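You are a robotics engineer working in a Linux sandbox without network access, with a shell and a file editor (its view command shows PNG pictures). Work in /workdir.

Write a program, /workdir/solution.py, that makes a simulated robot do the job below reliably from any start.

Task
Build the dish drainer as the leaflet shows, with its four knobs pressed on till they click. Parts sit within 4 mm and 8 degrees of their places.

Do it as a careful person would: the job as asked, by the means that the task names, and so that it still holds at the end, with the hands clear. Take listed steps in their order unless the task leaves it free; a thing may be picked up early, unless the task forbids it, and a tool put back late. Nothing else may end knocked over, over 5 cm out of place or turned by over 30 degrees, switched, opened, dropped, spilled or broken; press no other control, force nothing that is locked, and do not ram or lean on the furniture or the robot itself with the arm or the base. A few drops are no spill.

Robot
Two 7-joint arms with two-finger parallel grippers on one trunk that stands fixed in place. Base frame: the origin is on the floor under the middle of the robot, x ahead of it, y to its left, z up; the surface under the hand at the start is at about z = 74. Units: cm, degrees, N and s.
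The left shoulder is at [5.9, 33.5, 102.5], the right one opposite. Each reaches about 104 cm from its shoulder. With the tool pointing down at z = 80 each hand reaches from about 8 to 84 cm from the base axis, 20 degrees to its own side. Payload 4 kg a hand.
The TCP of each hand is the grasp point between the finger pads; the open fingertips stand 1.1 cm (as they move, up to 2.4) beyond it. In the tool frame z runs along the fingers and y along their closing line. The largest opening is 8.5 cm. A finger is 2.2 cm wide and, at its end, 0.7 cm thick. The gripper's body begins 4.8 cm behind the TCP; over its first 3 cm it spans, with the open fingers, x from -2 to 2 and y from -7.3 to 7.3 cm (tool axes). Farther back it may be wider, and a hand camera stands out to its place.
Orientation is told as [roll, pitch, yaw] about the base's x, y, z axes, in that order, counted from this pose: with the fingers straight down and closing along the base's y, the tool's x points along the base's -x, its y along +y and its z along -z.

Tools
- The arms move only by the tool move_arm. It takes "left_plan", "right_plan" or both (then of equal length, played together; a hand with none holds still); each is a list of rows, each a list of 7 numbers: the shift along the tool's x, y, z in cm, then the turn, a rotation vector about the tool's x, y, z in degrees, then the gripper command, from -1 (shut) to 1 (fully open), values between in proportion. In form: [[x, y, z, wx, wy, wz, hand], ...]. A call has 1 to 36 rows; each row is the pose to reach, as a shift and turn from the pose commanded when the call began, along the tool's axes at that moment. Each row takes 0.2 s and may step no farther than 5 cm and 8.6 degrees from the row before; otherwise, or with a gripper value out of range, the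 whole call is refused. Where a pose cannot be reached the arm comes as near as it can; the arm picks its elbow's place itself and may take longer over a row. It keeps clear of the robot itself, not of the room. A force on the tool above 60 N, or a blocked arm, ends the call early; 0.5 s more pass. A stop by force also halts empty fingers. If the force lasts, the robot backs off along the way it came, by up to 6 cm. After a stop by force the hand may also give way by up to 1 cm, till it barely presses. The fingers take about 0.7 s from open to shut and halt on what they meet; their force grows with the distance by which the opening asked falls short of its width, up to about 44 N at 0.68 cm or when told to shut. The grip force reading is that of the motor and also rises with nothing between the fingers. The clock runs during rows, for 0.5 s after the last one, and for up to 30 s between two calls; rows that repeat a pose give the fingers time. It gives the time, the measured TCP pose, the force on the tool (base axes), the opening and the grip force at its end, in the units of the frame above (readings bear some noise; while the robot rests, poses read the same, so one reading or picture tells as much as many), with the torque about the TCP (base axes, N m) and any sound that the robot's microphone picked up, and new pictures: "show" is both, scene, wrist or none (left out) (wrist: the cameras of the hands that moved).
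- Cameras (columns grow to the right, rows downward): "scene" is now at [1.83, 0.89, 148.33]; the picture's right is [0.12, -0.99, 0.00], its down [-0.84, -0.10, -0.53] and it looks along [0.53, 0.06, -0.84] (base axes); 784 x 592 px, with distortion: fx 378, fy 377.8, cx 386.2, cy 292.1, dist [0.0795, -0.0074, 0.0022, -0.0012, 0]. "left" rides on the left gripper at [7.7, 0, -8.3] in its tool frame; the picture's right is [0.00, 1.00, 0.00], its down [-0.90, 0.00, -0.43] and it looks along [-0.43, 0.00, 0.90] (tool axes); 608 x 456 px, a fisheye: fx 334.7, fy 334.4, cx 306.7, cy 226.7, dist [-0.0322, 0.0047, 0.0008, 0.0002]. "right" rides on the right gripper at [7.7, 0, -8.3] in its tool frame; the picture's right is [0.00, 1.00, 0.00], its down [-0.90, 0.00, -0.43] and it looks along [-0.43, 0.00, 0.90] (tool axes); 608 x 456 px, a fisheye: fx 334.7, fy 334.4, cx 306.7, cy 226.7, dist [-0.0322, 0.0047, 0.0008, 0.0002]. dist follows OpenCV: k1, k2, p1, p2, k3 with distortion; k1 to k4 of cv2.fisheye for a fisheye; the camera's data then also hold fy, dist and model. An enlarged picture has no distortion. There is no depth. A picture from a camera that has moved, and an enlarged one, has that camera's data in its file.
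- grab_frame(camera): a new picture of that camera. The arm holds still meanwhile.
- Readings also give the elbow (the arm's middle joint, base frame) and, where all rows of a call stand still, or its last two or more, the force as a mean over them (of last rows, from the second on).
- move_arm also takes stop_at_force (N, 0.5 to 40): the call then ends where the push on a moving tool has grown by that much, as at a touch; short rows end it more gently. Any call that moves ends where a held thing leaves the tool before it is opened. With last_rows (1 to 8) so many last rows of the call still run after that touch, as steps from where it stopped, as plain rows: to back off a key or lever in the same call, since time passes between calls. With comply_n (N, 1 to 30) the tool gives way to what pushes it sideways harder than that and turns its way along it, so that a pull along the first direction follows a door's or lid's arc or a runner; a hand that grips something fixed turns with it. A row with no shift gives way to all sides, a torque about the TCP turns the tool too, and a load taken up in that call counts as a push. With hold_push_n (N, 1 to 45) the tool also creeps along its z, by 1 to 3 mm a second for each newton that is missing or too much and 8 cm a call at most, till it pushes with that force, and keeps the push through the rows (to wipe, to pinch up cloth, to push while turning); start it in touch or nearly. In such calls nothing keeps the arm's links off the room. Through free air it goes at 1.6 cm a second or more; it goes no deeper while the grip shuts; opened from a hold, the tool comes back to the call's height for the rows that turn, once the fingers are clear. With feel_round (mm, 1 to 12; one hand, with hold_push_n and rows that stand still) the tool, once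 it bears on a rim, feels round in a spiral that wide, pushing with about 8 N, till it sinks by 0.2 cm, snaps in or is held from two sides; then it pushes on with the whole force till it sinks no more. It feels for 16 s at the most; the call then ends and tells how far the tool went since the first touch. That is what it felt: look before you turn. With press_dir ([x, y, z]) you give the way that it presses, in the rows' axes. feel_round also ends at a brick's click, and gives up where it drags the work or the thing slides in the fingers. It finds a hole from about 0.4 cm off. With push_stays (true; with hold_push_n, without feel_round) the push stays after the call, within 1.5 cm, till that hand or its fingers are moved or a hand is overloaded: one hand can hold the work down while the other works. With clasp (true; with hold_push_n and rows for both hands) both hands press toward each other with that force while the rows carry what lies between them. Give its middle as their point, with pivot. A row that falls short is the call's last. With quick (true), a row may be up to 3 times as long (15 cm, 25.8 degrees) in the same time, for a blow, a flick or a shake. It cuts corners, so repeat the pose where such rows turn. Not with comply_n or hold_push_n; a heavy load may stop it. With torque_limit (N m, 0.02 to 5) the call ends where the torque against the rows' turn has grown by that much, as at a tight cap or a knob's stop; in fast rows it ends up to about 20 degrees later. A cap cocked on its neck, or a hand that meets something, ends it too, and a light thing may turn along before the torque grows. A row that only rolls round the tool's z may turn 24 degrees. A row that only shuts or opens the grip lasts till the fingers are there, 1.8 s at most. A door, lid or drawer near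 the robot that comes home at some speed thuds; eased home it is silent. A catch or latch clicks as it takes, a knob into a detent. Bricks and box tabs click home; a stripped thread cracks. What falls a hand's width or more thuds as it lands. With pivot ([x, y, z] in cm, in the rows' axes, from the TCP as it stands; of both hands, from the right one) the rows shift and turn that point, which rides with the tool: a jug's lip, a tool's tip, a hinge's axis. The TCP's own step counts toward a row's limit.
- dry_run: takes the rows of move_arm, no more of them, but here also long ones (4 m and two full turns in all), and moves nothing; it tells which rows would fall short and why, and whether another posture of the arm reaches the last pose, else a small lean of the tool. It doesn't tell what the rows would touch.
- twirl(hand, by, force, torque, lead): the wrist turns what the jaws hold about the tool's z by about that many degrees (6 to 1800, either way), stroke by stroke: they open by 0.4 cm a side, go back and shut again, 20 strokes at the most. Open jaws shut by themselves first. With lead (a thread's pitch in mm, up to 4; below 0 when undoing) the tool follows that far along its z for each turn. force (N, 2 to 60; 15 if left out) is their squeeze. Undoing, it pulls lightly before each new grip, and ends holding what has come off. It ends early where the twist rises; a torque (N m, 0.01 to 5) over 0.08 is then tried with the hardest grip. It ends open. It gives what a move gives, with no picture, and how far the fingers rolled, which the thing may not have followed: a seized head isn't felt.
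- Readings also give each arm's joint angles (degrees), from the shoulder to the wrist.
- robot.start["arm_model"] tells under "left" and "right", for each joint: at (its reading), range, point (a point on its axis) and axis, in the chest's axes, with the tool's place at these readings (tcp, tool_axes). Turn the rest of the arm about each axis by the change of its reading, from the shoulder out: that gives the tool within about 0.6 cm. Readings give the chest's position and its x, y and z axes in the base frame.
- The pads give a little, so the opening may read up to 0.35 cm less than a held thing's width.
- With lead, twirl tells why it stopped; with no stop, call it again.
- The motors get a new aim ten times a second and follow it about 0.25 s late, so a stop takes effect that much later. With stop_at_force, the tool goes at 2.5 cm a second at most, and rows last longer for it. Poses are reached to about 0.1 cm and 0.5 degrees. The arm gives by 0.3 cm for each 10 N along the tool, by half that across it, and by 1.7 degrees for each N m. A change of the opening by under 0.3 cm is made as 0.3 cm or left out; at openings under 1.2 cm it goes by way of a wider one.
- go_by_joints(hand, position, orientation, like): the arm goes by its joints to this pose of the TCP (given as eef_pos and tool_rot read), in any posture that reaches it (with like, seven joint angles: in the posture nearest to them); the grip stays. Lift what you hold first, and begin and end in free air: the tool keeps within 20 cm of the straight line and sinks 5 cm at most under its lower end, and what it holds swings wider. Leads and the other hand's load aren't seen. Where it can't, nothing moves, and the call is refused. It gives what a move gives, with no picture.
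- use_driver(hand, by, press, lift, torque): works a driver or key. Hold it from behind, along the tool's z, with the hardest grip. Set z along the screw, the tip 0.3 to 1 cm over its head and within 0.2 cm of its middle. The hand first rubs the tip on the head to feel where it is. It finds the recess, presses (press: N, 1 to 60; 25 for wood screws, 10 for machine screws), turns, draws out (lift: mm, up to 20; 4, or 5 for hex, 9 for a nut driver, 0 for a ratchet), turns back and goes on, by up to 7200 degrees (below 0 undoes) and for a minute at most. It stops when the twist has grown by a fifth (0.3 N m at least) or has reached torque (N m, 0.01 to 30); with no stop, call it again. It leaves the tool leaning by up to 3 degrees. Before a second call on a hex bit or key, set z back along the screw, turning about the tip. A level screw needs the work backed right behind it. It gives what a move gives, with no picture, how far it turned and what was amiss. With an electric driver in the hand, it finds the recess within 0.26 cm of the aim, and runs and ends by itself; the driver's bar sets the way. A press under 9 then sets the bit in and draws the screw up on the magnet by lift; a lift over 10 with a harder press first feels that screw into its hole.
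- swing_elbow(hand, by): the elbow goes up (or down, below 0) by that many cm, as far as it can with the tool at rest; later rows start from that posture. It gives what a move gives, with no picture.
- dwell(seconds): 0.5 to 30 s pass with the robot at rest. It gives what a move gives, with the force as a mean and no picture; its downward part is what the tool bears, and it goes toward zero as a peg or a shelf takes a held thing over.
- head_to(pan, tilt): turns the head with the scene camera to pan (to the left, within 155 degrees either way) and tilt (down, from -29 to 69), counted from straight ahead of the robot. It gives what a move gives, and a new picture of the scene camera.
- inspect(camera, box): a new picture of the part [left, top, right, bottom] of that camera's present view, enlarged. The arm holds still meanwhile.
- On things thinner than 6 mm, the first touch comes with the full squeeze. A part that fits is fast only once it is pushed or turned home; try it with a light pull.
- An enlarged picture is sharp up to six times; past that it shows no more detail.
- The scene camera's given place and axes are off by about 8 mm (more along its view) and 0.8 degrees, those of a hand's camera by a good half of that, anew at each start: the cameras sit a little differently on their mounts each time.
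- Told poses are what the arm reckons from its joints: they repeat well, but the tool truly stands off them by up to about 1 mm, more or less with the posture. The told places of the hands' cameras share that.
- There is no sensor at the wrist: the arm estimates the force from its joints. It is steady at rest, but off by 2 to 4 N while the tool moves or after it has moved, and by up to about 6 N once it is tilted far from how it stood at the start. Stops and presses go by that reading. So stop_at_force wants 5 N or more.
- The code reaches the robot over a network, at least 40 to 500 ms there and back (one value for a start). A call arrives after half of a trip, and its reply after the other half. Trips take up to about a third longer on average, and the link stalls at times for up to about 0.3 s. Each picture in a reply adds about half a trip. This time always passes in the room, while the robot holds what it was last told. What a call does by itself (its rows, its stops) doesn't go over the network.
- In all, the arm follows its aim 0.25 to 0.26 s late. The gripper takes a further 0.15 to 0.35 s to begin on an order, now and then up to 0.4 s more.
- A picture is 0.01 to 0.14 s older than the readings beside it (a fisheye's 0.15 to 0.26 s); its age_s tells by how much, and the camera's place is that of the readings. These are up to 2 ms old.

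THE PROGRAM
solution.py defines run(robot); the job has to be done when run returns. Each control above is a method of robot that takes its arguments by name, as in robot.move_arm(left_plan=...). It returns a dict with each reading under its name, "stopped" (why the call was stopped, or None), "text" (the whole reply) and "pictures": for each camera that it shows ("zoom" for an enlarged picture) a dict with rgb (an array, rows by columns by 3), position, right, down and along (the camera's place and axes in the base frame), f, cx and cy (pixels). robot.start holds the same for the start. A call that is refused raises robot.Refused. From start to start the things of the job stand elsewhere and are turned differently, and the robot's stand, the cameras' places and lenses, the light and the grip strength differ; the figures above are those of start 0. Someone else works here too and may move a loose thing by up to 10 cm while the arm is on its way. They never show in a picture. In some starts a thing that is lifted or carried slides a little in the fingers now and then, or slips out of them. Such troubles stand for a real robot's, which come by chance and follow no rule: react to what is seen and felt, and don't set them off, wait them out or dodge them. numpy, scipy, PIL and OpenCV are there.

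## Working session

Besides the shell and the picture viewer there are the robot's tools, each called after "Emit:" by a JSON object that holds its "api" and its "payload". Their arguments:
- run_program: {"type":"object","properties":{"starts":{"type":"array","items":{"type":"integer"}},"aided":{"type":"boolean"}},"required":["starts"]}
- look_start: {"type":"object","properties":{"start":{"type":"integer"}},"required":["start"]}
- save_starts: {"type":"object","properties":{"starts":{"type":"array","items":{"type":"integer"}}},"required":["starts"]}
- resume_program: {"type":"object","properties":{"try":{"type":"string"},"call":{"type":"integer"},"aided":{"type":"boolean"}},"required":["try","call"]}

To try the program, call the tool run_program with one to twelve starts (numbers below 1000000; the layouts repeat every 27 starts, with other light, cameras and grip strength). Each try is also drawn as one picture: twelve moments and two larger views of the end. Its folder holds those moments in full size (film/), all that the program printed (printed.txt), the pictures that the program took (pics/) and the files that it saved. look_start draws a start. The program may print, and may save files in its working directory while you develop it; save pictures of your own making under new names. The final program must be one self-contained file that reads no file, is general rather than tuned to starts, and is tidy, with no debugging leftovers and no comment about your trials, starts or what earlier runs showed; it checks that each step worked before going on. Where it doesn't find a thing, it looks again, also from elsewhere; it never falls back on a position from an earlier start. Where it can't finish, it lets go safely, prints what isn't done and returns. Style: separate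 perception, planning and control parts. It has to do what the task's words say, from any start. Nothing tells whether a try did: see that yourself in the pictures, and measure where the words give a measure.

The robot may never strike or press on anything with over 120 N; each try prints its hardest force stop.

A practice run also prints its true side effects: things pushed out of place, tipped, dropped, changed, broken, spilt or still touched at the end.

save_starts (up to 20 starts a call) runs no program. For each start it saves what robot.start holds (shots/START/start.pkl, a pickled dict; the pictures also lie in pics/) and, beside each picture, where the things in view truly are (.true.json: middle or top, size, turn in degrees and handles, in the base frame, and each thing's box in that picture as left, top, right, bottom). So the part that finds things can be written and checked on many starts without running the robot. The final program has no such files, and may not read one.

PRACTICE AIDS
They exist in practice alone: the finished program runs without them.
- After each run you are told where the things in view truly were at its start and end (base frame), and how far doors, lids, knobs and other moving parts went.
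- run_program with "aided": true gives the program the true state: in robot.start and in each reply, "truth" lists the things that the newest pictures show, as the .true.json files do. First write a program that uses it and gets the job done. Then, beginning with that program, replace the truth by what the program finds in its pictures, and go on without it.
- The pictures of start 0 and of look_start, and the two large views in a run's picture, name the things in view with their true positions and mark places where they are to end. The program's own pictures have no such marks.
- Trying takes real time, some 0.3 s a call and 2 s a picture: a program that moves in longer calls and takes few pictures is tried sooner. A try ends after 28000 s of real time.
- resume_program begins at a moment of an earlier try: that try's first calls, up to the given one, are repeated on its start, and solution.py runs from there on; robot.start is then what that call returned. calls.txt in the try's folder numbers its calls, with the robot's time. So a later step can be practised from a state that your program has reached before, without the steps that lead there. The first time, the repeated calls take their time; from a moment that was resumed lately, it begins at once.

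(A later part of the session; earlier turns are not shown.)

```bash
cd /workdir; cat src/00_head.py src/10_geometry.py src/20_models.py src/25_scene.py
```

```text
"""Builds the dish drainer of the leaflet: hoops, cups, posts, rails, knobs.

The file has five parts:
  geometry    frames and simple solids
  models      what the things look like, where they belong, how they can be held
  perception  finding and measuring things in pictures
  planning    choosing arms, grips, stops on the way and paths
  control     moving the arms, and the job itself

Lengths are in cm, angles in degrees, poses are 4 x 4 matrices in the base frame.
"""
import collections
import contextlib
import copy
import dataclasses
import functools
import itertools
from dataclasses import dataclass

import cv2
import numpy as np
from scipy import fft, optimize
from scipy.spatial.transform import Rotation
# ======================================================================================
# Geometry
# ======================================================================================

X, Y, Z = np.eye(3)


def unit(vectors):
    vectors = np.asarray(vectors, float)
    return vectors / np.maximum(np.linalg.norm(vectors, axis=-1, keepdims=True), 1e-12)


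def dot(a, b):
    return (a * b).sum(-1)


def angle(a, b):
    return np.degrees(np.arccos(np.clip(dot(unit(a), unit(b)), -1, 1)))


def frame(position=(0, 0, 0), axes=None):
    pose = np.eye(4)
    pose[:3, 3] = position
    if axes is not None:
        pose[:3, :3] = axes
    return pose


def shift(x, y, z):
    return frame((x, y, z))


def rotation(vector):
    return Rotation.from_rotvec(vector, degrees=True).as_matrix()


def rotation_vector(axes):
    return Rotation.from_matrix(axes).as_rotvec(degrees=True)


def turn(axis, degrees):
    return frame(axes=rotation(np.asarray(axis, float) * degrees))


def swing(start, end):
    """The rotation vector of the least turn that takes one direction to another."""
    axis = np.cross(start, end)
    if np.linalg.norm(axis) < 1e-9:
        axis = np.cross(start, X if abs(start[0]) < 0.9 else Y)
    return unit(axis) * angle(start, end)


def inverse(pose):
    return frame(-pose[:3, 3] @ pose[:3, :3], pose[:3, :3].T)


def moved(pose, points):
    return np.asarray(points, float) @ pose[:3, :3].T + pose[:3, 3]


def raised(pose, by):
    return shift(0, 0, by) @ pose


def difference(a, b):
    """The distance and the angle between two poses."""
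    return (np.linalg.norm(a[:3, 3] - b[:3, 3]),
            np.linalg.norm(rotation_vector(a[:3, :3].T @ b[:3, :3])))


def spaced(low, high, spacing):
    """The middles of equal pieces, about so long, of an interval."""
    count = max(1, int(round((high - low) / spacing)))
    return low + (np.arange(count) + 0.5) * (high - low) / count


def ring(radius, spacing):
    """Horizontal unit vectors toward points so far apart on a circle."""
    turns = spaced(0, 2 * np.pi, min(spacing / radius, 0.4))
    return np.stack([np.cos(turns), np.sin(turns), 0 * turns], -1)


class Solids:
    """A set of boxes and cylinders, to test distances and lines of sight against."""

    def __init__(self, poses=(), halves=(), rounds=()):
        self.poses = np.array(poses, float).reshape(-1, 4, 4)
        self.halves = np.array(halves, float).reshape(-1, 3)
        self.rounds = np.array(rounds, bool)

    @classmethod
    def box(cls, pose, size):
        return cls([pose], [np.array(size) / 2], [False])

    @classmethod
    def rod(cls, start, end, radius):
        along = np.subtract(end, start)
        pose = frame(np.add(start, end) / 2, rotation(swing(Z, along)))
        return cls([pose], [(radius, radius, np.linalg.norm(along) / 2)], [True])

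    def __add__(self, other):
        return Solids(np.concatenate([self.poses, other.poses]),
                      np.concatenate([self.halves, other.halves]),
                      np.concatenate([self.rounds, other.rounds]))

    def at(self, pose):
        return Solids(pose @ self.poses, self.halves, self.rounds)

    def _only(self, chosen):
        return Solids(self.poses[chosen], self.halves[chosen], self.rounds[chosen])

    def _local(self, points):
        return (points[None] - self.poses[:, None, :3, 3]) @ self.poses[:, :3, :3]

    def _distances(self, points):
        local = np.abs(self._local(points))
        local[self.rounds, :, 0] = np.hypot(local[self.rounds, :, 0], local[self.rounds, :, 1])
        local[self.rounds, :, 1] = 0
        outside = local - self.halves[:, None]
        return np.linalg.norm(np.maximum(outside, 0), axis=-1) + np.minimum(outside.max(-1), 0)

    def distance(self, points, limit=5.0):
        """Each point's distance from the nearest solid, up to a limit; negative inside."""
        middle = points.mean(0)
        spread = np.linalg.norm(points - middle, axis=1).max()
        near = self._only(self._distances(middle[None])[:, 0] < spread + limit)
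        return near._distances(points).min(0, initial=limit)

    def hide(self, eye, points, slack=0.03):
        """Whether each point is hidden from the eye."""
        middle = points.mean(0)
        spread = np.linalg.norm(points - middle, axis=1).max()
        sight = np.linspace(middle, eye, 40)
        near = self._only(self._distances(sight).min(1) < spread + np.linalg.norm(eye - middle) / 70)
        start = near._local(points)
        way = near._local(eye[None]) - start + 1e-9
        halves = near.halves[:, None] - slack
        first, second = (-halves - start) / way, (halves - start) / way
        enter = np.maximum(np.minimum(first, second).max(-1), 0)
        leave = np.minimum(np.maximum(first, second).min(-1), 1)
        a, b = dot(way[..., :2], way[..., :2]), dot(way[..., :2], start[..., :2])
        root = np.sqrt(np.maximum(b * b - a * (dot(start[..., :2], start[..., :2]) - halves[..., 0] ** 2), 0))
        enter = np.where(near.rounds[:, None], np.maximum(enter, (-b - root) / a), enter)
        leave = np.where(near.rounds[:, None], np.minimum(leave, (-b + root) / a), leave)
        return (enter < leave).any(0)

    def skin(self, spacing):
        """Points about so far apart on the surfaces."""
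        found = []
        for pose, half, is_round in zip(self.poses, self.halves, self.rounds):
            steps = [np.linspace(-h, h, int(np.ceil(2 * h / spacing)) + 1) for h in half]
            if is_round:
                points = [r * half[0] + z * Z for r in ring(half[0], 1.2 * spacing)[::1 + (half[0] < spacing)]
                          for z in steps[2]] + [half[2] * Z, -half[2] * Z]
            else:
                points = np.array(list(itertools.product(*steps)))
                points = points[np.isclose(np.abs(points), half).any(1)]
            found.append(moved(pose, points))
        return np.concatenate(found)
# ======================================================================================
# Models
# ======================================================================================

# What tells a thing from its surroundings at an edge: (shade, sign of the step into the thing).
LIGHT, DARK, GREEN, RED, WARM, ANY, NONE = (0, 1), (0, -1), (1, 1), (1, -1), (2, 1), (3, 1), (3, 0)


@dataclass
class Outline:
    """Points on edges, with the edge's direction, the way out of the thing, and their cues."""
    points: np.ndarray
    along: np.ndarray
    outward: np.ndarray
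    cues: np.ndarray

    def only(self, chosen):
        return Outline(self.points[chosen], self.along[chosen], self.outward[chosen], self.cues[chosen])


class Shape:
    """A kind of thing, as solids and as the edges that a camera sees of it."""

    def __init__(self, name, spacing=0.25):
        self.name, self.spacing = name, spacing
        self.solids = Solids()
        self._creases = np.zeros((0, 13))  # point, two face normals, cue as contour, cue as fold
        self._sides = np.zeros((0, 9))     # point on an axis, the axis, radius, cue

    def _crease(self, points, face, other_face, contour, fold):
        columns = [np.broadcast_to(c, (len(points), np.shape(c)[-1]))
                   for c in (points, face, other_face, contour, fold)]
        self._creases = np.vstack([self._creases, np.hstack(columns)])

    def line(self, start, end, face, other_face, contour, fold=None):
        start, end = np.array(start, float), np.array(end, float)
        steps = spaced(0, np.linalg.norm(end - start), self.spacing)[:, None]
        self._crease(start + steps * unit(end - start), face, other_face, contour, fold or contour)
        return self

    def rim(self, centre, radius, contour, fold=None, face=Z, hole=False, spacing=None):
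        outward = ring(radius, spacing or self.spacing)
        self._crease(centre + radius * outward, face, -outward if hole else outward, contour, fold or contour)
        return self

    def rod(self, start, end, radius, cue):
        start, end = np.array(start, float), np.array(end, float)
        self.solids += Solids.rod(start, end, radius)
        axis = unit(end - start)
        sides = [[*(start + step * axis), *axis, radius, *cue]
                 for step in spaced(0, np.linalg.norm(end - start), self.spacing)]
        self._sides = np.vstack([self._sides, sides])
        return self

    def chamfer(self, top, radius):
        """The flat face at the chamfered top of a rod."""
        self.solids += Solids.rod((0, 0, top - 0.2), (0, 0, top), radius)
        return self

    def socket(self, x, y, foot, top, inner, outer, cue):
        self.solids += Solids.rod((x, y, foot), (x, y, top), outer)
        return (self.rim((x, y, top), inner, LIGHT, hole=True, spacing=0.3)
                .rim((x, y, top), outer, cue, spacing=0.3))

    def block(self, centre, size, contour, fold=NONE):
        self.solids += Solids.box(frame(centre), size)
        reach = np.diag(size) / 2
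        for axis, a, b in itertools.product(range(3), (-1, 1), (-1, 1)):
            first, second = a * reach[axis - 1], b * reach[axis - 2]
            middle = centre + first + second
            self.line(middle - reach[axis], middle + reach[axis], unit(first), unit(second), contour, fold)
        return self

    def skin(self):
        return self.solids.skin(0.8)

    def middle(self):
        return (self.skin.min(0) + self.skin.max(0)) / 2

    def radius(self):
        return np.linalg.norm(self.skin - self.middle, axis=1).max()

    def gap(self, pose, other):
        """How far the thing at one pose stands out of the same thing at another."""
        return self.solids.distance(moved(inverse(other) @ pose, self.skin), 99.0).max()

    def outline(self, pose, eye):
        """The edges that face the eye when the thing is at this pose."""
        eye = moved(inverse(pose), eye)
        points, face, other, contour, fold = np.split(self._creases, [3, 6, 9, 11], axis=1)
        sight = unit(eye - points)
        front, other_front = dot(sight, face)[:, None] > 0.08, dot(sight, other)[:, None] > 0.08
        cues = np.where(front & other_front, fold, contour) * np.where(front | other_front, 1, (1, 0))
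        pieces = [(points, np.cross(face, other), np.where(front, other, face), cues)]
        points, axis, radius, cues = np.split(self._sides, [3, 6, 7], axis=1)
        across = eye - points - dot(eye - points, axis)[:, None] * axis
        lean = np.minimum(radius / np.linalg.norm(across, axis=1, keepdims=True), 1)
        for side in (-1, 1):
            normal = lean * unit(across) + side * np.sqrt(1 - lean ** 2) * np.cross(axis, unit(across))
            pieces.append((points + radius * normal, axis, normal, cues * np.where(lean < 0.7, 1, (1, 0))))
        points, along, outward, cues = (np.vstack(column) for column in zip(*pieces))
        axes = pose[:3, :3].T
        return Outline(moved(pose, points), along @ axes, outward @ axes, cues.astype(int)).only(cues[:, 1] != 0)


# The board: x runs along it toward the rings, the origin lies on the table under its middle.
PLATE_TOP = 1.6
HOOP_SPAN = 4.8
HOOP_ROW = [1.0 - 3.2 * i for i in range(5)]
RINGS = [(8.3, 3.6), (8.3, -3.6)]
CORNERS = [(x, y) for y in (9.2, -9.2) for x in (-13.8, 13.8)]
TRAY_TOP = 1.2
HOOP_COLLARS = [(-6.0, 4.5 * i) for i in range(-2, 3)]
POST_COLLARS = [(7.0 * (i - 1.5), 8.6) for i in range(4)]
RAIL_RESTS = [(0, -3.9), (0, -9.7)]
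BATTEN_TOP = 2.0
POST_SHOULDER, POST_LENGTH, RAIL_THICKNESS, RAIL_HOLE = 7.8, 10.0, 1.0, 13.8
HOOP_BAR, CUP_HEIGHT, KNOB_HEIGHT = 7.55, 8.5, 1.8
LEAFLET_LEAN = 28


def board_shape():
    shape = Shape("board", 0.8).block((0, 0, PLATE_TOP - 0.6), (31, 22, 1.2), NONE)
    for x, y in CORNERS:
        shape.socket(x, y, PLATE_TOP, 3.68, 0.82, 1.26, LIGHT)
    for x, y in itertools.product(HOOP_ROW, (-HOOP_SPAN, HOOP_SPAN)):
        shape.socket(x, y, PLATE_TOP, 2.86, 0.53, 0.935, LIGHT)
    for x, y in RINGS:
        shape.socket(x, y, PLATE_TOP, 2.46, 2.855, 3.235, LIGHT)
    return shape


def hoop_tray_shape():
    shape = Shape("hoop tray", 0.6).block((0, 0, TRAY_TOP / 2), (27.7, 24.7, TRAY_TOP), WARM)
    for (x, y), side in itertools.product(HOOP_COLLARS, (-HOOP_SPAN, HOOP_SPAN)):
        shape.socket(x + side, y, TRAY_TOP, 2.4, 0.67, 1.0, NONE)
    return shape


def post_tray_shape():
    shape = Shape("post tray", 0.6).block((0, 0, TRAY_TOP / 2), (31.6, 24.5, TRAY_TOP), WARM)
    for x, y in POST_COLLARS:
        shape.socket(x, y, TRAY_TOP, 2.7, 1.0, 1.35, NONE)
    for x in (-9, 9):
        shape.block((x, -6.65, (TRAY_TOP + BATTEN_TOP) / 2), (1.0, 9.9, BATTEN_TOP - TRAY_TOP), NONE)
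    return shape


def leaflet_shape():
    """An A3 sheet with its ruled lines; the origin is the middle of its lower edge."""
    shape, sheet = Shape("leaflet", 0.6), turn(Y, LEAFLET_LEAN)
    shape.solids += Solids.box(sheet @ shift(0.3, 0, 14.85), (0.5, 42, 29.7))
    lines = [((0, y, 0.7), (0, y, 26.7)) for y in range(-20, 21, 10)]
    lines += [((0, -20, z), (0, 20, z)) for z in (0.7, 13.7, 26.7)]
    lines += [((0, y, 0), (0, y, 29.7)) for y in (-21, 21)] + [((0, -21, z), (0, 21, z)) for z in (0, 29.7)]
    for start, end in moved(sheet, lines):
        shape.line(start, end, -sheet[:3, 0], np.cross(sheet[:3, 0], unit(end - start)), ANY)
    return shape


def hoop_shape():
    shape, bend = Shape("hoop"), 2.2
    corner = [(HOOP_SPAN - bend * (1 - np.cos(a)), 0, HOOP_BAR - bend * (1 - np.sin(a)))
              for a in np.linspace(0, np.pi / 2, 5)]
    half = [(HOOP_SPAN, 0, 0)] + corner
    line = half + [(-x, y, z) for x, y, z in reversed(half)]
    for start, end in zip(line, line[1:]):
        shape.rod(start, end, 0.5, ANY)
    return shape


def cup_shape():
    return (Shape("cup", 0.3).rod((0, 0, 0), (0, 0, CUP_HEIGHT), 2.8, GREEN)
            .rim((0, 0, 0.1), 2.78, GREEN, NONE, face=-Z).rim((0, 0, CUP_HEIGHT), 2.78, GREEN, NONE)
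            .rim((0, 0, CUP_HEIGHT), 2.5, LIGHT, hole=True))


def post_shape():
    return (Shape("post", 0.2).rod((0, 0, 0), (0, 0, POST_SHOULDER), 0.8, ANY)
            .rod((0, 0, POST_SHOULDER), (0, 0, POST_LENGTH - 0.2), 0.5, ANY)
            .rim((0, 0, 0), 0.8, ANY, face=-Z).rim((0, 0, POST_SHOULDER), 0.8, ANY)
            .rim((0, 0, POST_LENGTH - 0.2), 0.5, ANY)
            .chamfer(POST_LENGTH, 0.31).rim((0, 0, POST_LENGTH), 0.31, NONE, ANY))


def rail_shape():
    shape = Shape("rail", 0.4).block((0, 0, RAIL_THICKNESS / 2), (30.6, 2.4, RAIL_THICKNESS), RED)
    for x, (z, face) in itertools.product((-RAIL_HOLE, RAIL_HOLE), ((0, -Z), (RAIL_THICKNESS, Z))):
        shape.rim((x, 0, z), 0.57, ANY, face=face, hole=True, spacing=0.15)
    return shape


def knob_shape():
    return (Shape("knob", 0.15).rod((0, 0, 0), (0, 0, KNOB_HEIGHT - 0.15), 1.1, GREEN)
            .rim((0, 0, 0), 1.08, GREEN, NONE, face=-Z).rim((0, 0, KNOB_HEIGHT - 0.15), 1.1, GREEN, NONE)
            .rim((0, 0, 0), 0.55, LIGHT, face=-Z, hole=True, spacing=0.1).chamfer(KNOB_HEIGHT, 0.95))


TABLE = Shape("table", 100).block((0, 0, -2), (300, 300, 4), NONE)
BOARD, HOOP_TRAY, POST_TRAY, LEAFLET = board_shape(), hoop_tray_shape(), post_tray_shape(), leaflet_shape()
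HOOP, CUP, POST, RAIL, KNOB = hoop_shape(), cup_shape(), post_shape(), rail_shape(), knob_shape()


def fingertip_reach(opening):
    """How far the fingertips stand beyond the TCP."""
    return 2.4 - 5.7 * (1 - np.cos(np.arcsin(opening / 11.4 - 0.103)))


def hand_solids(opening):
    """The pads, the fingers' links and the rest of the hand, in the tool frame."""
    tip, inner = fingertip_reach(opening), opening / 2
    pads, links = Solids(), Solids.box(shift(0, 0, -6.5), (4.0, 8.0, 3.4))
    for side in (-1, 1):
        pads += Solids.box(shift(0, side * (inner + 0.4), tip - 1.875), (2.2, 0.8, 3.75))
        back = [(inner + 0.4, tip - 0.7), (inner + 0.95, tip - 2.3), (inner + 1.1, tip - 3.8),
                (inner + 2.5, tip - 4.9), (5.5 + 0.15 * opening, -6.2), (5.0 + 0.15 * opening, -9.0)]
        for start, end in zip(back, back[1:]):
            along = np.array([0, side * (end[0] - start[0]), end[1] - start[1]])
            middle = (0, side * start[0], start[1]) + along / 2
            links += Solids.box(frame(middle, rotation(swing(-Z, along))),
                                (2.2 if start[1] > tip - 1 else 2.7, 1.0, np.linalg.norm(along)))
        links += Solids.box(shift(0, side * (inner + 1.3), tip - 5.6), (3.9, 2.6, 3.4))
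    body = (Solids.rod((0, 0, -7.8), (0, 0, -14), 4.3) + Solids.rod((0, 0, -14), (0, 0, -34), 4.8)
            + Solids.box(shift(4.5, 0, -17.5), (8.5, 9.6, 4.0)) + Solids.box(shift(5, 0, -12.5), (4, 3, 4)))
    camera = Solids.box(shift(8.3, 0, -9.9) @ turn(Y, -25.5), (4.2, 4.4, 3.0))
    return pads, links, body, camera
@dataclass(eq=False)
class Body:
    """A thing in the room."""
    shape: Shape
    pose: np.ndarray

    @property
    def solids(self):
        return self.shape.solids.at(self.pose)

    @property
    def skin(self):
        return moved(self.pose, self.shape.skin)

    @property
    def middle(self):
        return moved(self.pose, self.shape.middle)


@dataclass(eq=False)
class Place:
    """Where a part can stand on a holder, how deep it sinks in there, and the posts' places under it."""
    shape: Shape
    holder: Body
    offset: np.ndarray
    depth: float = 0.0
    pins: tuple = ()

    @property
    def pose(self):
        return self.holder.pose @ self.offset

    def miss(self, pose):
        """How far the middle of a part at this pose is from its place, and how far it is turned."""
        relative = inverse(self.pose) @ pose
        turned = angle(relative[:3, 2], Z)
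        if self.shape not in ROUND:
            turned = max(turned, min(angle(relative[:3, 0], side * X) for side in (-1, 1)))
        return np.linalg.norm(moved(relative, self.shape.middle) - self.shape.middle), turned


@dataclass(eq=False)
class Part(Body):
    place: Place = None     # the socket, collar or pin that holds it
    examined: bool = False  # seen from near by, so that its pose can be trusted
    clicked: bool = False


ROUND = (CUP, POST, KNOB)
STEPS = (HOOP, CUP, POST, RAIL, KNOB)  # in the leaflet's order


def seats_on(board):
    """The places of the finished drainer."""
    posts = [Place(POST, board, shift(x, y, PLATE_TOP), 2.2) for x, y in CORNERS]
    shoulder = PLATE_TOP + POST_SHOULDER
    return ([Place(HOOP, board, shift(x, 0, PLATE_TOP) @ turn(Z, 90), 1.4) for x in HOOP_ROW]
            + [Place(CUP, board, shift(x, y, PLATE_TOP), 1.0) for x, y in RINGS]
            + posts
            + [Place(RAIL, board, shift(0, CORNERS[i][1], shoulder), 2.2, tuple(posts[i:i + 2])) for i in (0, 2)]
            + [Place(KNOB, board, raised(post.offset, POST_SHOULDER + RAIL_THICKNESS), 1.2, (post,))
               for post in posts])


def rests_on(tray):
    """The places in which a tray holds parts ready."""
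    if tray.shape is HOOP_TRAY:
        return [Place(HOOP, tray, shift(x, y, TRAY_TOP), 1.2) for x, y in HOOP_COLLARS]
    return ([Place(POST, tray, shift(x, y, TRAY_TOP), 1.5) for x, y in POST_COLLARS]
            + [Place(RAIL, tray, shift(x, y, BATTEN_TOP)) for x, y in RAIL_RESTS])


class Scene:
    """What the robot knows of the room."""

    def __init__(self, table_height):
        self.table = Body(TABLE, shift(0, 0, table_height))
        self.board, self.leaflet, self.trays = None, None, []
        self.seats, self.rests, self.parts = [], [], []
        self.bare_spots = []  # points of the table, each with the radius of bare table round it

    @property
    def level(self):
        return self.table.pose[2, 3]

    @property
    def decks(self):
        return [body for body in (self.table, self.board, *self.trays) if body]

    def solids(self, *without):
        bodies = [*self.decks, self.leaflet, *self.parts]
        return sum((body.solids for body in bodies if body and body not in without), Solids())

    def obstacles(self, *without):
        """The solids, and the wall that the leaflet may be leaning on."""
        solids = self.solids(*without)
        if self.leaflet:
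            solids += Solids.box(shift(19, 0, 50) @ frame(self.leaflet.pose[:3, 3]), (10, 300, 100))
        return solids

    def deck_under(self, point):
        """The highest flat surface under a point: its body, and its height."""
        tops = []
        for body in self.decks:
            plate, half = body.solids.poses[0], body.solids.halves[0]
            if (np.abs(moved(inverse(plate), (*point[:2], plate[2, 3]))) <= half).all():
                tops.append((body, plate[2, 3] + half[2]))
        return max(tops, key=lambda top: top[1], default=(self.table, self.level))

    def floor(self, point):
        return self.deck_under(point)[1]

    def settle(self, part, pose):
        """Notes a part's measured pose, and the place that it is in, if any."""
        def holds(place):
            distance, degrees = place.miss(pose)
            return distance < (0.9 if place.shape is KNOB else 0.6) and degrees < 8

        free = [place for place in self.seats + self.rests
                if place.shape is part.shape and self.occupant(place) in (None, part)]
        part.pose, part.place, part.examined = pose, next(filter(holds, free), None), True

    def move_board(self, pose):
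        motion = pose @ inverse(self.board.pose)
        for body in [self.board] + [part for part in self.parts if part.place in self.seats]:
            body.pose = motion @ body.pose

    def occupant(self, place):
        return next((part for part in self.parts if part.place is place), None)

    def of_shape(self, shape):
        return [part for part in self.parts if part.shape is shape]

    def missing(self, shape):
        return sum(seat.shape is shape for seat in self.seats) - len(self.of_shape(shape))

    def unfinished(self):
        parts = [self.occupant(seat) for seat in self.seats]
        return [seat for seat, part in zip(self.seats, parts) if not part or (part.shape is KNOB and not part.clicked)]
```

```bash
cd /workdir; cat src/30_vision.py src/40_finding.py
```

```text
# ======================================================================================
# Perception: fitting models to pictures
# ======================================================================================

EDGE_STEP = 0.07  # a step of the log intensity that counts as a clear edge


def sample(image, pixels, interpolation=cv2.INTER_LINEAR):
    pixels = pixels.astype(np.float32)
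    return cv2.remap(image, pixels[..., 0], pixels[..., 1], interpolation, borderMode=cv2.BORDER_REPLICATE)


def edge_fields(shades, blur):
    """Edge directions as complex numbers below 1: one field for each shade, and one for any edge."""
    smooth = cv2.GaussianBlur(shades, (0, 0), blur)
    scale = np.hypot(blur, 1.0) * np.sqrt(2 * np.pi) / 8
    steps = cv2.Sobel(smooth, -1, 1, 0, scale=scale) + 1j * cv2.Sobel(smooth, -1, 0, 1, scale=scale)
    power = np.abs(steps) ** 2
    unsigned = (steps ** 2).sum(-1) / (power.sum(-1) + EDGE_STEP ** 2)
    return np.dstack([steps / np.sqrt(power + EDGE_STEP ** 2), unsigned]).astype(np.complex64)


def edge_weights(normals, cues):
    """What the edge fields are multiplied with to score edges of these outward normals."""
    normals = normals[..., 0] - 1j * normals[..., 1]
    return np.where(cues[:, 0] == ANY[0], normals ** 2, -cues[:, 1] * normals)


class View:
    """An undistorted picture, the pose of its camera, and the solids of the robot in front of it."""

    def __init__(self, picture, pose, robot_solids=Solids(), white=0.0):
        self.pose, self.robot_solids = pose, robot_solids
        self.doubt = 0.1  # how far the camera may be from this pose
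        self.focal = picture["f"]
        self.centre = np.array([picture["cx"], picture["cy"]], float)
        self.size = np.array(picture["rgb"].shape[1::-1])
        red, green, blue = np.log(picture["rgb"].astype(np.float32) + 12).transpose(2, 0, 1)
        self.shades = np.dstack([(red + green + blue) / 3, green - red, (red - blue) / 2]) - np.float32(white)
        self.smooth = cv2.GaussianBlur(self.shades, (0, 0), 0.9)

    @property
    def eye(self):
        return self.pose[:3, 3]

    def local(self, points):
        return (points - self.eye) @ self.pose[:3, :3]

    def project(self, points):
        local = self.local(points)
        return local[..., :2] / np.maximum(local[..., 2:], 0.1) * self.focal + self.centre

    def rays(self, pixels):
        flat = (np.asarray(pixels, float) - self.centre) / self.focal
        return np.concatenate([flat, np.ones_like(flat[..., :1])], -1) @ self.pose[:3, :3].T

    def on_level(self, rays, height):
        return self.eye + rays * ((height - self.eye[2]) / np.minimum(rays[..., 2], -1e-3))[..., None]

    def scale(self, points):
        """Pixels per cm at these points."""
        return self.focal / np.maximum(self.local(points)[..., 2], 0.1)

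    def contains(self, points, border=4):
        pixels = self.project(points)
        return ((pixels > border) & (pixels < self.size - 1 - border)).all(-1)

    def visible(self, shape, pose, others):
        """The part of a thing's outline that this picture shows."""
        outline = shape.outline(pose, self.eye)
        outline = outline.only(self.contains(outline.points))
        if len(outline.points):
            outline = outline.only(~(others + shape.solids.at(pose)).hide(self.eye, outline.points))
        if len(outline.points):
            outline = outline.only(~self.robot_solids.hide(self.eye, outline.points, slack=-0.02))
        return outline

    def normals(self, outline):
        """The outward normals of an outline in the picture."""
        pixels = self.project(outline.points)
        along = unit(self.project(outline.points + 0.01 * outline.along) - pixels)
        normals = along[:, ::-1] * (1, -1)
        outward = self.project(outline.points + 0.01 * outline.outward) - pixels
        return normals * np.where(dot(normals, outward) < 0, -1, 1)[:, None]

    def edges_near(self, outline, reach):
        """For each point of an outline, the nearby edge: its pixel, normal and clearness (0 to 1)."""
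        pixels, normals = self.project(outline.points), self.normals(outline)
        window = np.maximum(reach * self.scale(outline.points), 1.5)[:, None]
        offsets = np.arange(-np.ceil(window.max()) - 2, np.ceil(window.max()) + 2.1, 0.5)
        across = pixels[:, None] + offsets[:, None] * normals[:, None]
        along = (normals[:, ::-1] * (1, -1))[:, None]
        profile = np.mean([sample(self.smooth, across + k * along) for k in (-2, 0, 2)], 0)
        steps = 1.7 * (profile[:, :-4] - profile[:, 4:])
        steps = np.dstack([steps, np.linalg.norm(steps, axis=-1)])
        rows, offsets = np.arange(len(pixels)), offsets[3:-3]
        steps = steps[rows, :, outline.cues[:, 0]] * outline.cues[:, 1:]
        before, here, after = steps[:, :-2], steps[:, 1:-1], steps[:, 2:]
        clearness = np.where((here >= before) & (here > after) & (here > 0) & (np.abs(offsets) <= window),
                             here ** 2 / (here ** 2 + EDGE_STEP ** 2), 0)
        best = np.argmax(clearness * np.abs(here) ** 0.5 * np.exp(-(offsets / window) ** 2), 1)
        before, here, after = before[rows, best], here[rows, best], after[rows, best]
        offset = offsets[best] + 0.25 * np.clip((before - after) / np.minimum(before - 2 * here + after, -1e-9), -1, 1)
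        return pixels + offset[:, None] * normals, normals, clearness[rows, best]


class Unknown:
    """A small rigid motion about a frame, with the standard deviations expected of it."""

    def __init__(self, about, shifts, turns):
        self.about = about
        self.spread = np.concatenate([np.broadcast_to(shifts, 3), np.broadcast_to(turns, 3)]).astype(float)
        self.value = np.zeros(6)  # in standard deviations

    @property
    def motion(self):
        step = self.value * self.spread
        return self.about @ frame(step[:3], rotation(step[3:])) @ inverse(self.about)

    def slopes(self, points, directions):
        """How far points move along these directions for one standard deviation of each freedom."""
        now = self.motion @ self.about
        turning = np.cross(points - now[:3, 3], directions)
        return np.hstack([directions @ self.about[:3, :3], np.radians(turning @ now[:3, :3])]) * self.spread


class Guess(Unknown):
    """A thing whose pose is roughly known."""

    def __init__(self, shape, pose, shifts, turns, about=None):
        super().__init__(frame(pose[:3, 3]) if about is None else about, shifts, turns)
        self.shape, self.start = shape, pose

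    @property
    def pose(self):
        return self.motion @ self.start


def others_than(guess, guesses, solids):
    return sum((g.shape.solids.at(g.pose) for g in guesses if g is not guess), solids)


def fit(guesses, views, solids, reaches=(0.2, 0.1, 0.05), camera_errors=None):
    """Moves the guesses till their outlines lie on the pictures' edges.

    camera_errors lists for each view the unknown motions of its camera, which are found too.
    """
    camera_errors = camera_errors or [[] for _ in views]
    unknowns = list(dict.fromkeys([*guesses, *itertools.chain(*camera_errors)]))
    column = {unknown: slice(6 * i, 6 * i + 6) for i, unknown in enumerate(unknowns)}
    told = [view.pose for view in views]

    def place_cameras():
        for view, pose, errors in zip(views, told, camera_errors):
            view.pose = np.linalg.multi_dot([pose, np.eye(4), *(error.motion for error in errors)])

    place_cameras()
    for reach in reaches:
        matches = []
        for (view, errors), guess in itertools.product(zip(views, camera_errors), guesses):
            outline = view.visible(guess.shape, guess.pose, others_than(guess, guesses, solids))
            if len(outline.points):
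                own = moved(inverse(guess.pose), outline.points)
                matches.append((view, errors, guess, own, *view.edges_near(outline, reach)))
        for _ in range(4):
            values = np.concatenate([unknown.value for unknown in unknowns])
            information, pull = np.eye(len(values)), -values
            for view, errors, guess, own, pixels, normals, clearness in matches:
                points = moved(guess.pose, own)
                local = view.local(points)
                planes = np.c_[normals, -dot(normals, pixels - view.centre) / view.focal]
                misses = dot(planes, local)
                slopes = np.zeros((len(own), len(values)))
                slopes[:, column[guess]] = guess.slopes(points, planes @ view.pose[:3, :3].T)
                for error in errors:
                    slopes[:, column[error]] = -error.slopes(local, planes)
                noise = np.hypot(0.02, 0.5 / view.scale(points))
                weights = clearness / (2 * noise) ** 2 / (1 + (misses / np.maximum(noise, reach / 3)) ** 2)
                information += slopes.T @ (slopes * weights[:, None])
                pull -= slopes.T @ (weights * misses)
            step = np.linalg.solve(information, pull)
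            for unknown in unknowns:
                unknown.value = unknown.value + step[column[unknown]]
            place_cameras()


def scan(guess, views, solids, blurs=(0.2, 0.1, 0.05), count=1500):
    """Tries many poses within a guess's spread, and moves it to the one that shows best."""
    random = np.random.default_rng(0)
    spread = np.ones(6)
    for blur in blurs:
        steps = random.standard_normal((count, 6)) * spread * random.uniform(0.3, 1.3, (count, 1))
        steps[0] = 0
        scores, total = np.zeros(count), 0
        for view in views:
            outline = view.visible(guess.shape, guess.pose, solids)
            outline = outline.only(slice(None, None, 1 + len(outline.points) // 200))
            if len(outline.points) == 0:
                continue
            motions = np.stack([guess.slopes(outline.points, np.tile(axis, (len(outline.points), 1)))
                                for axis in (X, Y, Z)], -1)
            shrink = min(1.0, 1.5 / (blur * view.scale(outline.points).mean()))
            small = cv2.resize(view.shades, None, fx=shrink, fy=shrink, interpolation=cv2.INTER_AREA)
            fields = np.pad(edge_fields(small, max(0.7, shrink * blur * view.scale(outline.points).mean())),
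                            ((1, 1), (1, 1), (0, 0)))
            pixels = view.project(outline.points + np.tensordot(steps, motions, (1, 1)))
            cells = np.clip(np.round((pixels + 0.5) * shrink + 0.5), 0, np.array(fields.shape[1::-1]) - 1).astype(int)
            found = fields[cells[..., 1], cells[..., 0], outline.cues[:, 0]]
            scores += (found * edge_weights(view.normals(outline), outline.cues)).real.sum(1)
            total += len(outline.points)
        scores = scores / max(total, 1) - 0.006 * ((guess.value + steps) ** 2).sum(1)
        order = np.argsort(-scores)
        guess.value = guess.value + steps[order[0]]
        spread = np.clip(np.sqrt(((steps[order[:20]] - steps[order[0]]) ** 2).mean(0)), spread / 4, spread)


def edge_scores(shape, pose, views, solids):
    """For each visible point of a thing's outline, how clearly its edge shows there (-1 to 1)."""
    scores = []
    for view in views:
        outline = view.visible(shape, pose, solids)
        if len(outline.points):
            blur = float(np.clip(0.05 * view.scale(outline.points).mean(), 0.8, 2.5))
            pixels = np.round(view.project(outline.points)).astype(int)
            low = np.maximum(pixels.min(0) - 8, 0)
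            crop = view.shades[low[1]:pixels[:, 1].max() + 9, low[0]:pixels[:, 0].max() + 9]
            found = edge_fields(crop, blur)[pixels[:, 1] - low[1], pixels[:, 0] - low[0], outline.cues[:, 0]]
            scores.extend((found * edge_weights(view.normals(outline), outline.cues)).real)
    return np.array(scores)


def support(shape, pose, views, solids):
    """How well the pictures bear out a thing at this pose: about 0 if not at all, up to 1."""
    scores = edge_scores(shape, pose, views, solids)
    return scores.sum() / max(len(scores), 20)


@dataclass
class Sighting:
    """A pose that was fitted to pictures."""
    pose: np.ndarray
    support: float
    evidence: float  # against other poses: each edge that shows adds to it, each missing one takes away
    seen: float      # how much of the outline was in view, as a share of what one free view shows

    @classmethod
    def of(cls, shape, pose, views, solids):
        scores = edge_scores(shape, pose, views, solids)
        return cls(pose, scores.sum() / max(len(scores), 20), (scores - 0.35).sum(),
                   len(scores) / len(shape.outline(pose, views[0].eye).points))


def measure(guesses, views, solids):
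    """Fits things of which the first is the least well known, and gives a sighting of each."""
    views = [copy.copy(view) for view in views]
    scan(guesses[0], views, others_than(guesses[0], guesses, solids))
    fit(guesses, views, solids, camera_errors=[[Unknown(np.eye(4), view.doubt, 0.04)] for view in views])
    return [Sighting.of(guess.shape, guess.pose, views, others_than(guess, guesses, solids)) for guess in guesses]


def refine(shape, pose, views, solids, shifts, turns, axes=None):
    """The sighting near this pose that fits the pictures best."""
    return measure([Guess(shape, pose, shifts, turns, frame(moved(pose, shape.middle), axes))], views, solids)[0]


class TopView:
    """A picture redrawn as a map of one level."""

    def __init__(self, view, centre, reach, cell):
        self.view, self.centre, self.cell = view, np.array(centre, float), cell
        self.sizes = np.array([fft.next_fast_len(int(2 * r / cell)) for r in np.broadcast_to(reach, 2)])
        x, y = np.meshgrid(*[(np.arange(n) - n // 2) * cell for n in self.sizes])
        self.points = self.centre + np.dstack([x, y, 0 * x])
        self.inside = view.contains(self.points)
        blur = max(0.3, 0.4 * cell * np.median(view.scale(self.points)))
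        self.shades = sample(cv2.GaussianBlur(view.shades, (0, 0), blur), view.project(self.points))

    def uncovered(self, solids, margin):
        """The cells that show neither these solids nor the robot."""
        free = self.inside.copy()
        for row, column in itertools.product(*[range(0, n, 40) for n in free.shape]):
            tile = np.s_[row:row + 40, column:column + 40]
            if free[tile].any():
                points = self.points[tile].reshape(-1, 3)
                covered = (solids.hide(self.view.eye, points, -margin)
                           | self.view.robot_solids.hide(self.view.eye, points, -1.0))
                free[tile] &= ~covered.reshape(free[tile].shape)
        return free

    def read(self, cells, points):
        """The values of a map at the cells that show these points."""
        flat = self.view.on_level(points - self.view.eye, self.centre[2]) - self.centre
        return sample(cells.astype(np.float32), flat[..., :2] / self.cell + self.sizes // 2)


def search(shape, poses, view, reach, count, cell=0.25, keep=None):
    """Slides each of these poses of a thing over the table, and gives the best few that differ.

    keep tells for points how much the edges that are seen toward them count.
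    """
    middles = np.array([moved(pose, shape.middle) for pose in poses])
    top = TopView(view, middles.mean(0), np.add(reach, 1.3 * shape.radius + 1), cell)
    fields = edge_fields(top.shades, 0.8) * (top.inside * (keep(top.points) if keep else 1))[..., None]
    spectra = fft.fft2(fields.astype(np.complex64), axes=(0, 1))
    allowed = (np.abs(top.points - top.centre)[..., :2] <= reach).all(-1)
    found = []
    for pose in poses:
        outline = shape.outline(pose, view.eye)
        outline = outline.only(~shape.solids.at(pose).hide(view.eye, outline.points))
        flat, ahead, out = (view.on_level(outline.points + 0.01 * step - view.eye, top.centre[2])[:, :2]
                            for step in (0, outline.along, outline.outward))
        normals = unit(ahead - flat)[:, ::-1] * (1, -1)
        weights = edge_weights(normals * np.where(dot(normals, out - flat) < 0, -1, 1)[:, None], outline.cues)
        cells = np.round((top.centre[:2] - flat) / cell).astype(int) % top.sizes
        spectrum = 0
        for shade in np.unique(outline.cues[:, 0]):
            kernel, chosen = np.zeros(allowed.shape, np.complex64), outline.cues[:, 0] == shade
            np.add.at(kernel, (cells[chosen, 1], cells[chosen, 0]), weights[chosen])
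            spectrum = spectrum + fft.fft2(kernel) * spectra[..., shade]
        scores = np.where(allowed, fft.ifft2(spectrum).real - 0.15 * len(weights), -np.inf)
        peak = np.unravel_index(np.argmax(scores), scores.shape)
        found.append((scores[peak], frame(top.points[peak] - top.centre) @ pose))
    best = []
    for _, pose in sorted(found, key=lambda item: -item[0]):
        if len(best) < count and all(shape.gap(pose, other) > 0.2 * shape.radius for other in best):
            best.append(pose)
    return best


def align(views, sightings, guess, error):
    """Moves a guess and a camera's error till the thing lies in each view where it was sighted."""
    points = guess.shape.solids.poses[:, :3, 3]

    def misses(values):
        guess.value, error.value = values[:6], values[6:]
        found = [values]
        for view, sighting in zip(views, sightings):
            seen = moved(view.pose @ inverse(view.pose @ error.motion) @ guess.pose, points)
            found.append(((view.project(seen) - view.project(moved(sighting, points)))
                          / view.scale(seen)[:, None] / 0.1).ravel())
        return np.concatenate(found)

    misses(optimize.least_squares(misses, np.zeros(12), loss="soft_l1").x)
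# ======================================================================================
# Perception: finding the things
# ======================================================================================

def turned_about(pose, yaws):
    return [frame(pose[:3, 3], rotation(yaw * Z) @ pose[:3, :3]) for yaw in yaws]


def find_standing(shape, view, middle, reach, yaws):
    """Sightings of a large thing that stands on the table, the best first."""
    sightings = [refine(shape, pose, [view], Solids(), (0.5, 0.5, 0), (0, 0, 2))
                 for rough in search(shape, turned_about(frame(middle), yaws), view, reach, 3, cell=0.4)
                 for pose in search(shape, turned_about(rough, range(-4, 5)), view, 4, 1)]
    return sorted(sightings, key=lambda sighting: -sighting.support)


def find_leaflet(view, middle, reach):
    best = find_standing(LEAFLET, view, middle, reach, range(-45, 46, 3))[0]
    return Body(LEAFLET, best.pose) if best.support > 0.25 else None


def find_tray(shape, view, middle, reach):
    """A tray, turned the way in which the parts on it show best; or None."""
    def showing(tray):
        parts = [support(rest.shape, rest.pose, [view], tray.solids) for rest in rests_on(tray)]
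        return support(shape, tray.pose, [view], Solids()) + np.mean(parts)

    trays = [Body(shape, pose) for sighting in find_standing(shape, view, middle, reach, range(0, 180, 3))
             for pose in turned_about(sighting.pose, (0, 180)) if sighting.support > 0.4]
    return max(trays, key=showing, default=None)


def sight_board(view, board, solids, reach=5, yaws=range(-4, 5)):
    """Where the board seems to be in a picture whose camera may be off its told pose, or None."""
    sightings = []
    for height in (0, -1.2, 1.2, -2.4, 2.4, -3.6, 3.6):
        rough = search(BOARD, turned_about(raised(board, height), yaws), view, reach, 1)[0]
        sightings.append(refine(BOARD, rough, [view], solids, (0.3, 0.3, 0.6), (0.7, 0.7, 1.5)))
        if sightings[-1].support > 0.8:
            break
    best = max(sightings, key=lambda sighting: sighting.support)
    return best.pose if best.support > 0.5 else None


def calibrate(views, board, solids, board_shifts, board_turn, camera_shifts):
    """The correction of a camera's mount and the board's pose from pictures of the board, or None."""
    sightings = {view: sight_board(view, board, solids) for view in views}
    good = [view for view in views if sightings[view] is not None]
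    if len(good) < 0.6 * len(views):
        return None
    guess, error = Guess(BOARD, board, board_shifts, (0, 0, board_turn)), Unknown(np.eye(4), camera_shifts, 0.8)
    align(good, [sightings[view] for view in good], guess, error)
    fit([guess], views, solids, (0.15, 0.08, 0.05), [[error, Unknown(np.eye(4), 0.03, 0.04)] for _ in views])
    return (error.motion, guess.pose) if support(BOARD, guess.pose, views, solids) > 0.6 else None


def shades_of_board(view, board):
    """What white looks like to a camera."""
    points = moved(board, [(x, y, PLATE_TOP) for x in range(-12, 13) for y in (-7, 0, 7)])
    return np.median(sample(view.smooth, view.project(points[None, view.contains(points)]))[0], axis=0)


def raised_things(scene):
    """The solids of the known things that may hide a part."""
    return sum((body.solids for body in (*scene.parts, scene.leaflet) if body), Solids())


def bare_spots(top, scene):
    """Points of the table, each with the radius of bare table round it."""
    plain = (np.abs(top.shades) < (0.9, 0.07, 0.12)).all(-1) & top.uncovered(raised_things(scene), 0.3)
    radii = cv2.distanceTransform(np.pad(plain, 1).astype(np.uint8), cv2.DIST_L2, 5)[1:-1, 1:-1] * top.cell
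    sparse = np.s_[::round(3 / top.cell), ::round(3 / top.cell)]
    return [(point, radius) for point, radius in zip(top.points[sparse].reshape(-1, 3), radii[sparse].ravel())
            if radius > 3]


def unexplained(shape, top, scene, earlier=None):
    """The cells of a map that may show a part that is not yet known: green ones, or those that have changed."""
    if shape in (CUP, KNOB):
        marked = top.shades[..., 1] > 0.1
    elif earlier is None:
        marked = np.abs(edge_fields(top.shades, 0.8)[..., ANY[0]]) > 0.5
    else:
        change = cv2.GaussianBlur(top.shades - earlier.shades, (0, 0), 0.7)
        marked = np.linalg.norm(change - cv2.GaussianBlur(change, (0, 0), 2.5 / top.cell), axis=-1) > 0.09
    return marked & top.uncovered(raised_things(scene), 0.25)


def likely_spots(shape, top, marked, near, count):
    """Where most cells are marked within a part's size, the nearer to a point the better."""
    size = min(shape.radius, 6.0)
    density = cv2.GaussianBlur(marked.astype(np.float32), (0, 0), 0.5 * size / top.cell)
    density[density < (0.3 if shape is CUP else 0.06)] = 0
    if near is not None:
        density /= 1 + np.linalg.norm(top.points[..., :2] - near[:2], axis=-1) / 10
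    spots = []
    while len(spots) < count and density.any():
        spot = top.points[np.unravel_index(np.argmax(density), density.shape)]
        density[np.linalg.norm(top.points - spot, axis=-1) < 1.4 * size] = 0
        spots.append(spot)
    return spots


def tipped(degrees):
    return [rotation(a * Y) @ Z for a in degrees]


# Which way is up, in a part's own frame, when it rests on something flat and when it leans.
RESTING = {HOOP: [Y, Z], CUP: [Z, X, -Z], POST: [Z, X], RAIL: [Z, Y], KNOB: [Z, X]}
LEANING = {
    HOOP: [rotation(a * Y) @ rotation(b * X) @ Y for b in (18, 36, 54, 72, 90)
           for a in np.linspace(0, 360, int(20 * np.sin(np.radians(b))), endpoint=False)],
    CUP: tipped(range(18, 180, 18)),
    POST: tipped(range(15, 181, 15)),
    RAIL: [rotation(roll * X) @ up for up in tipped((0, 7, 15, 25)) for roll in (-45, 0, 45)],
    KNOB: tipped((30, 60)),
}


def laid_down(shape, up, yaw, point, floor):
    """The pose of a part with its middle over a point and its lowest point on a floor."""
    axes = rotation(yaw * Z) @ rotation(swing(up, Z))
    middle = (*point[:2], floor + (shape.middle @ up - (shape.skin @ up).min()))
    return frame(middle - axes @ shape.middle, axes)


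def locate(shape, ups, views, spot, reach, floor, solids, keep=None):
    """Sightings of a part near a spot with one of these directions up, the best first."""
    step = np.degrees((0.7 if len(ups) <= 3 else 1.3) / max(shape.radius, 2.5))
    poses = [laid_down(shape, up, yaw, spot, floor) for up in ups
             for yaw in ([0] if shape in ROUND and abs(up[2]) > 0.99 else np.arange(0, 360, step))]
    sight = rotation(swing(Z, views[0].eye - spot))
    sightings = [refine(shape, pose, views, solids, (0.35, 0.35, 1.0), min(step, 10), sight)
                 for pose in search(shape, poses, views[0], reach, 6, min(0.25, shape.radius / 10), keep)]
    return sorted(sightings, key=lambda sighting: -sighting.evidence)


def either_way(shape, pose):
    """A pose, and for a round part the one with its ends exchanged."""
    over = frame(shape.middle) @ turn(Y, 180) @ frame(-shape.middle)
    return [pose, pose @ over] if shape in ROUND else [pose]


def come_to_rest(shape, pose, scene):
    """The pose set flat on the surface under the part if it is nearly so, else None."""
    up, middle = pose[2, :3], moved(pose, shape.middle)
    if shape in ROUND:
        ups = [Z, -Z, unit(up * (1, 1, 0))]
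    else:
        ups = [sign * way for way in RESTING[shape] for sign in (1, -1)]
    flat = min(ups, key=lambda way: angle(way, up))
    axes = rotation(swing(pose[:3, :3] @ flat, Z)) @ pose[:3, :3]
    rested = laid_down(shape, flat, 0, middle, scene.floor(middle))
    height = moved(rested, shape.middle)[2]
    if np.radians(angle(flat, up)) * shape.radius > 0.2 or abs(height - middle[2]) > 0.3:
        return None
    return frame((*middle[:2], height) - axes @ shape.middle, axes)
```

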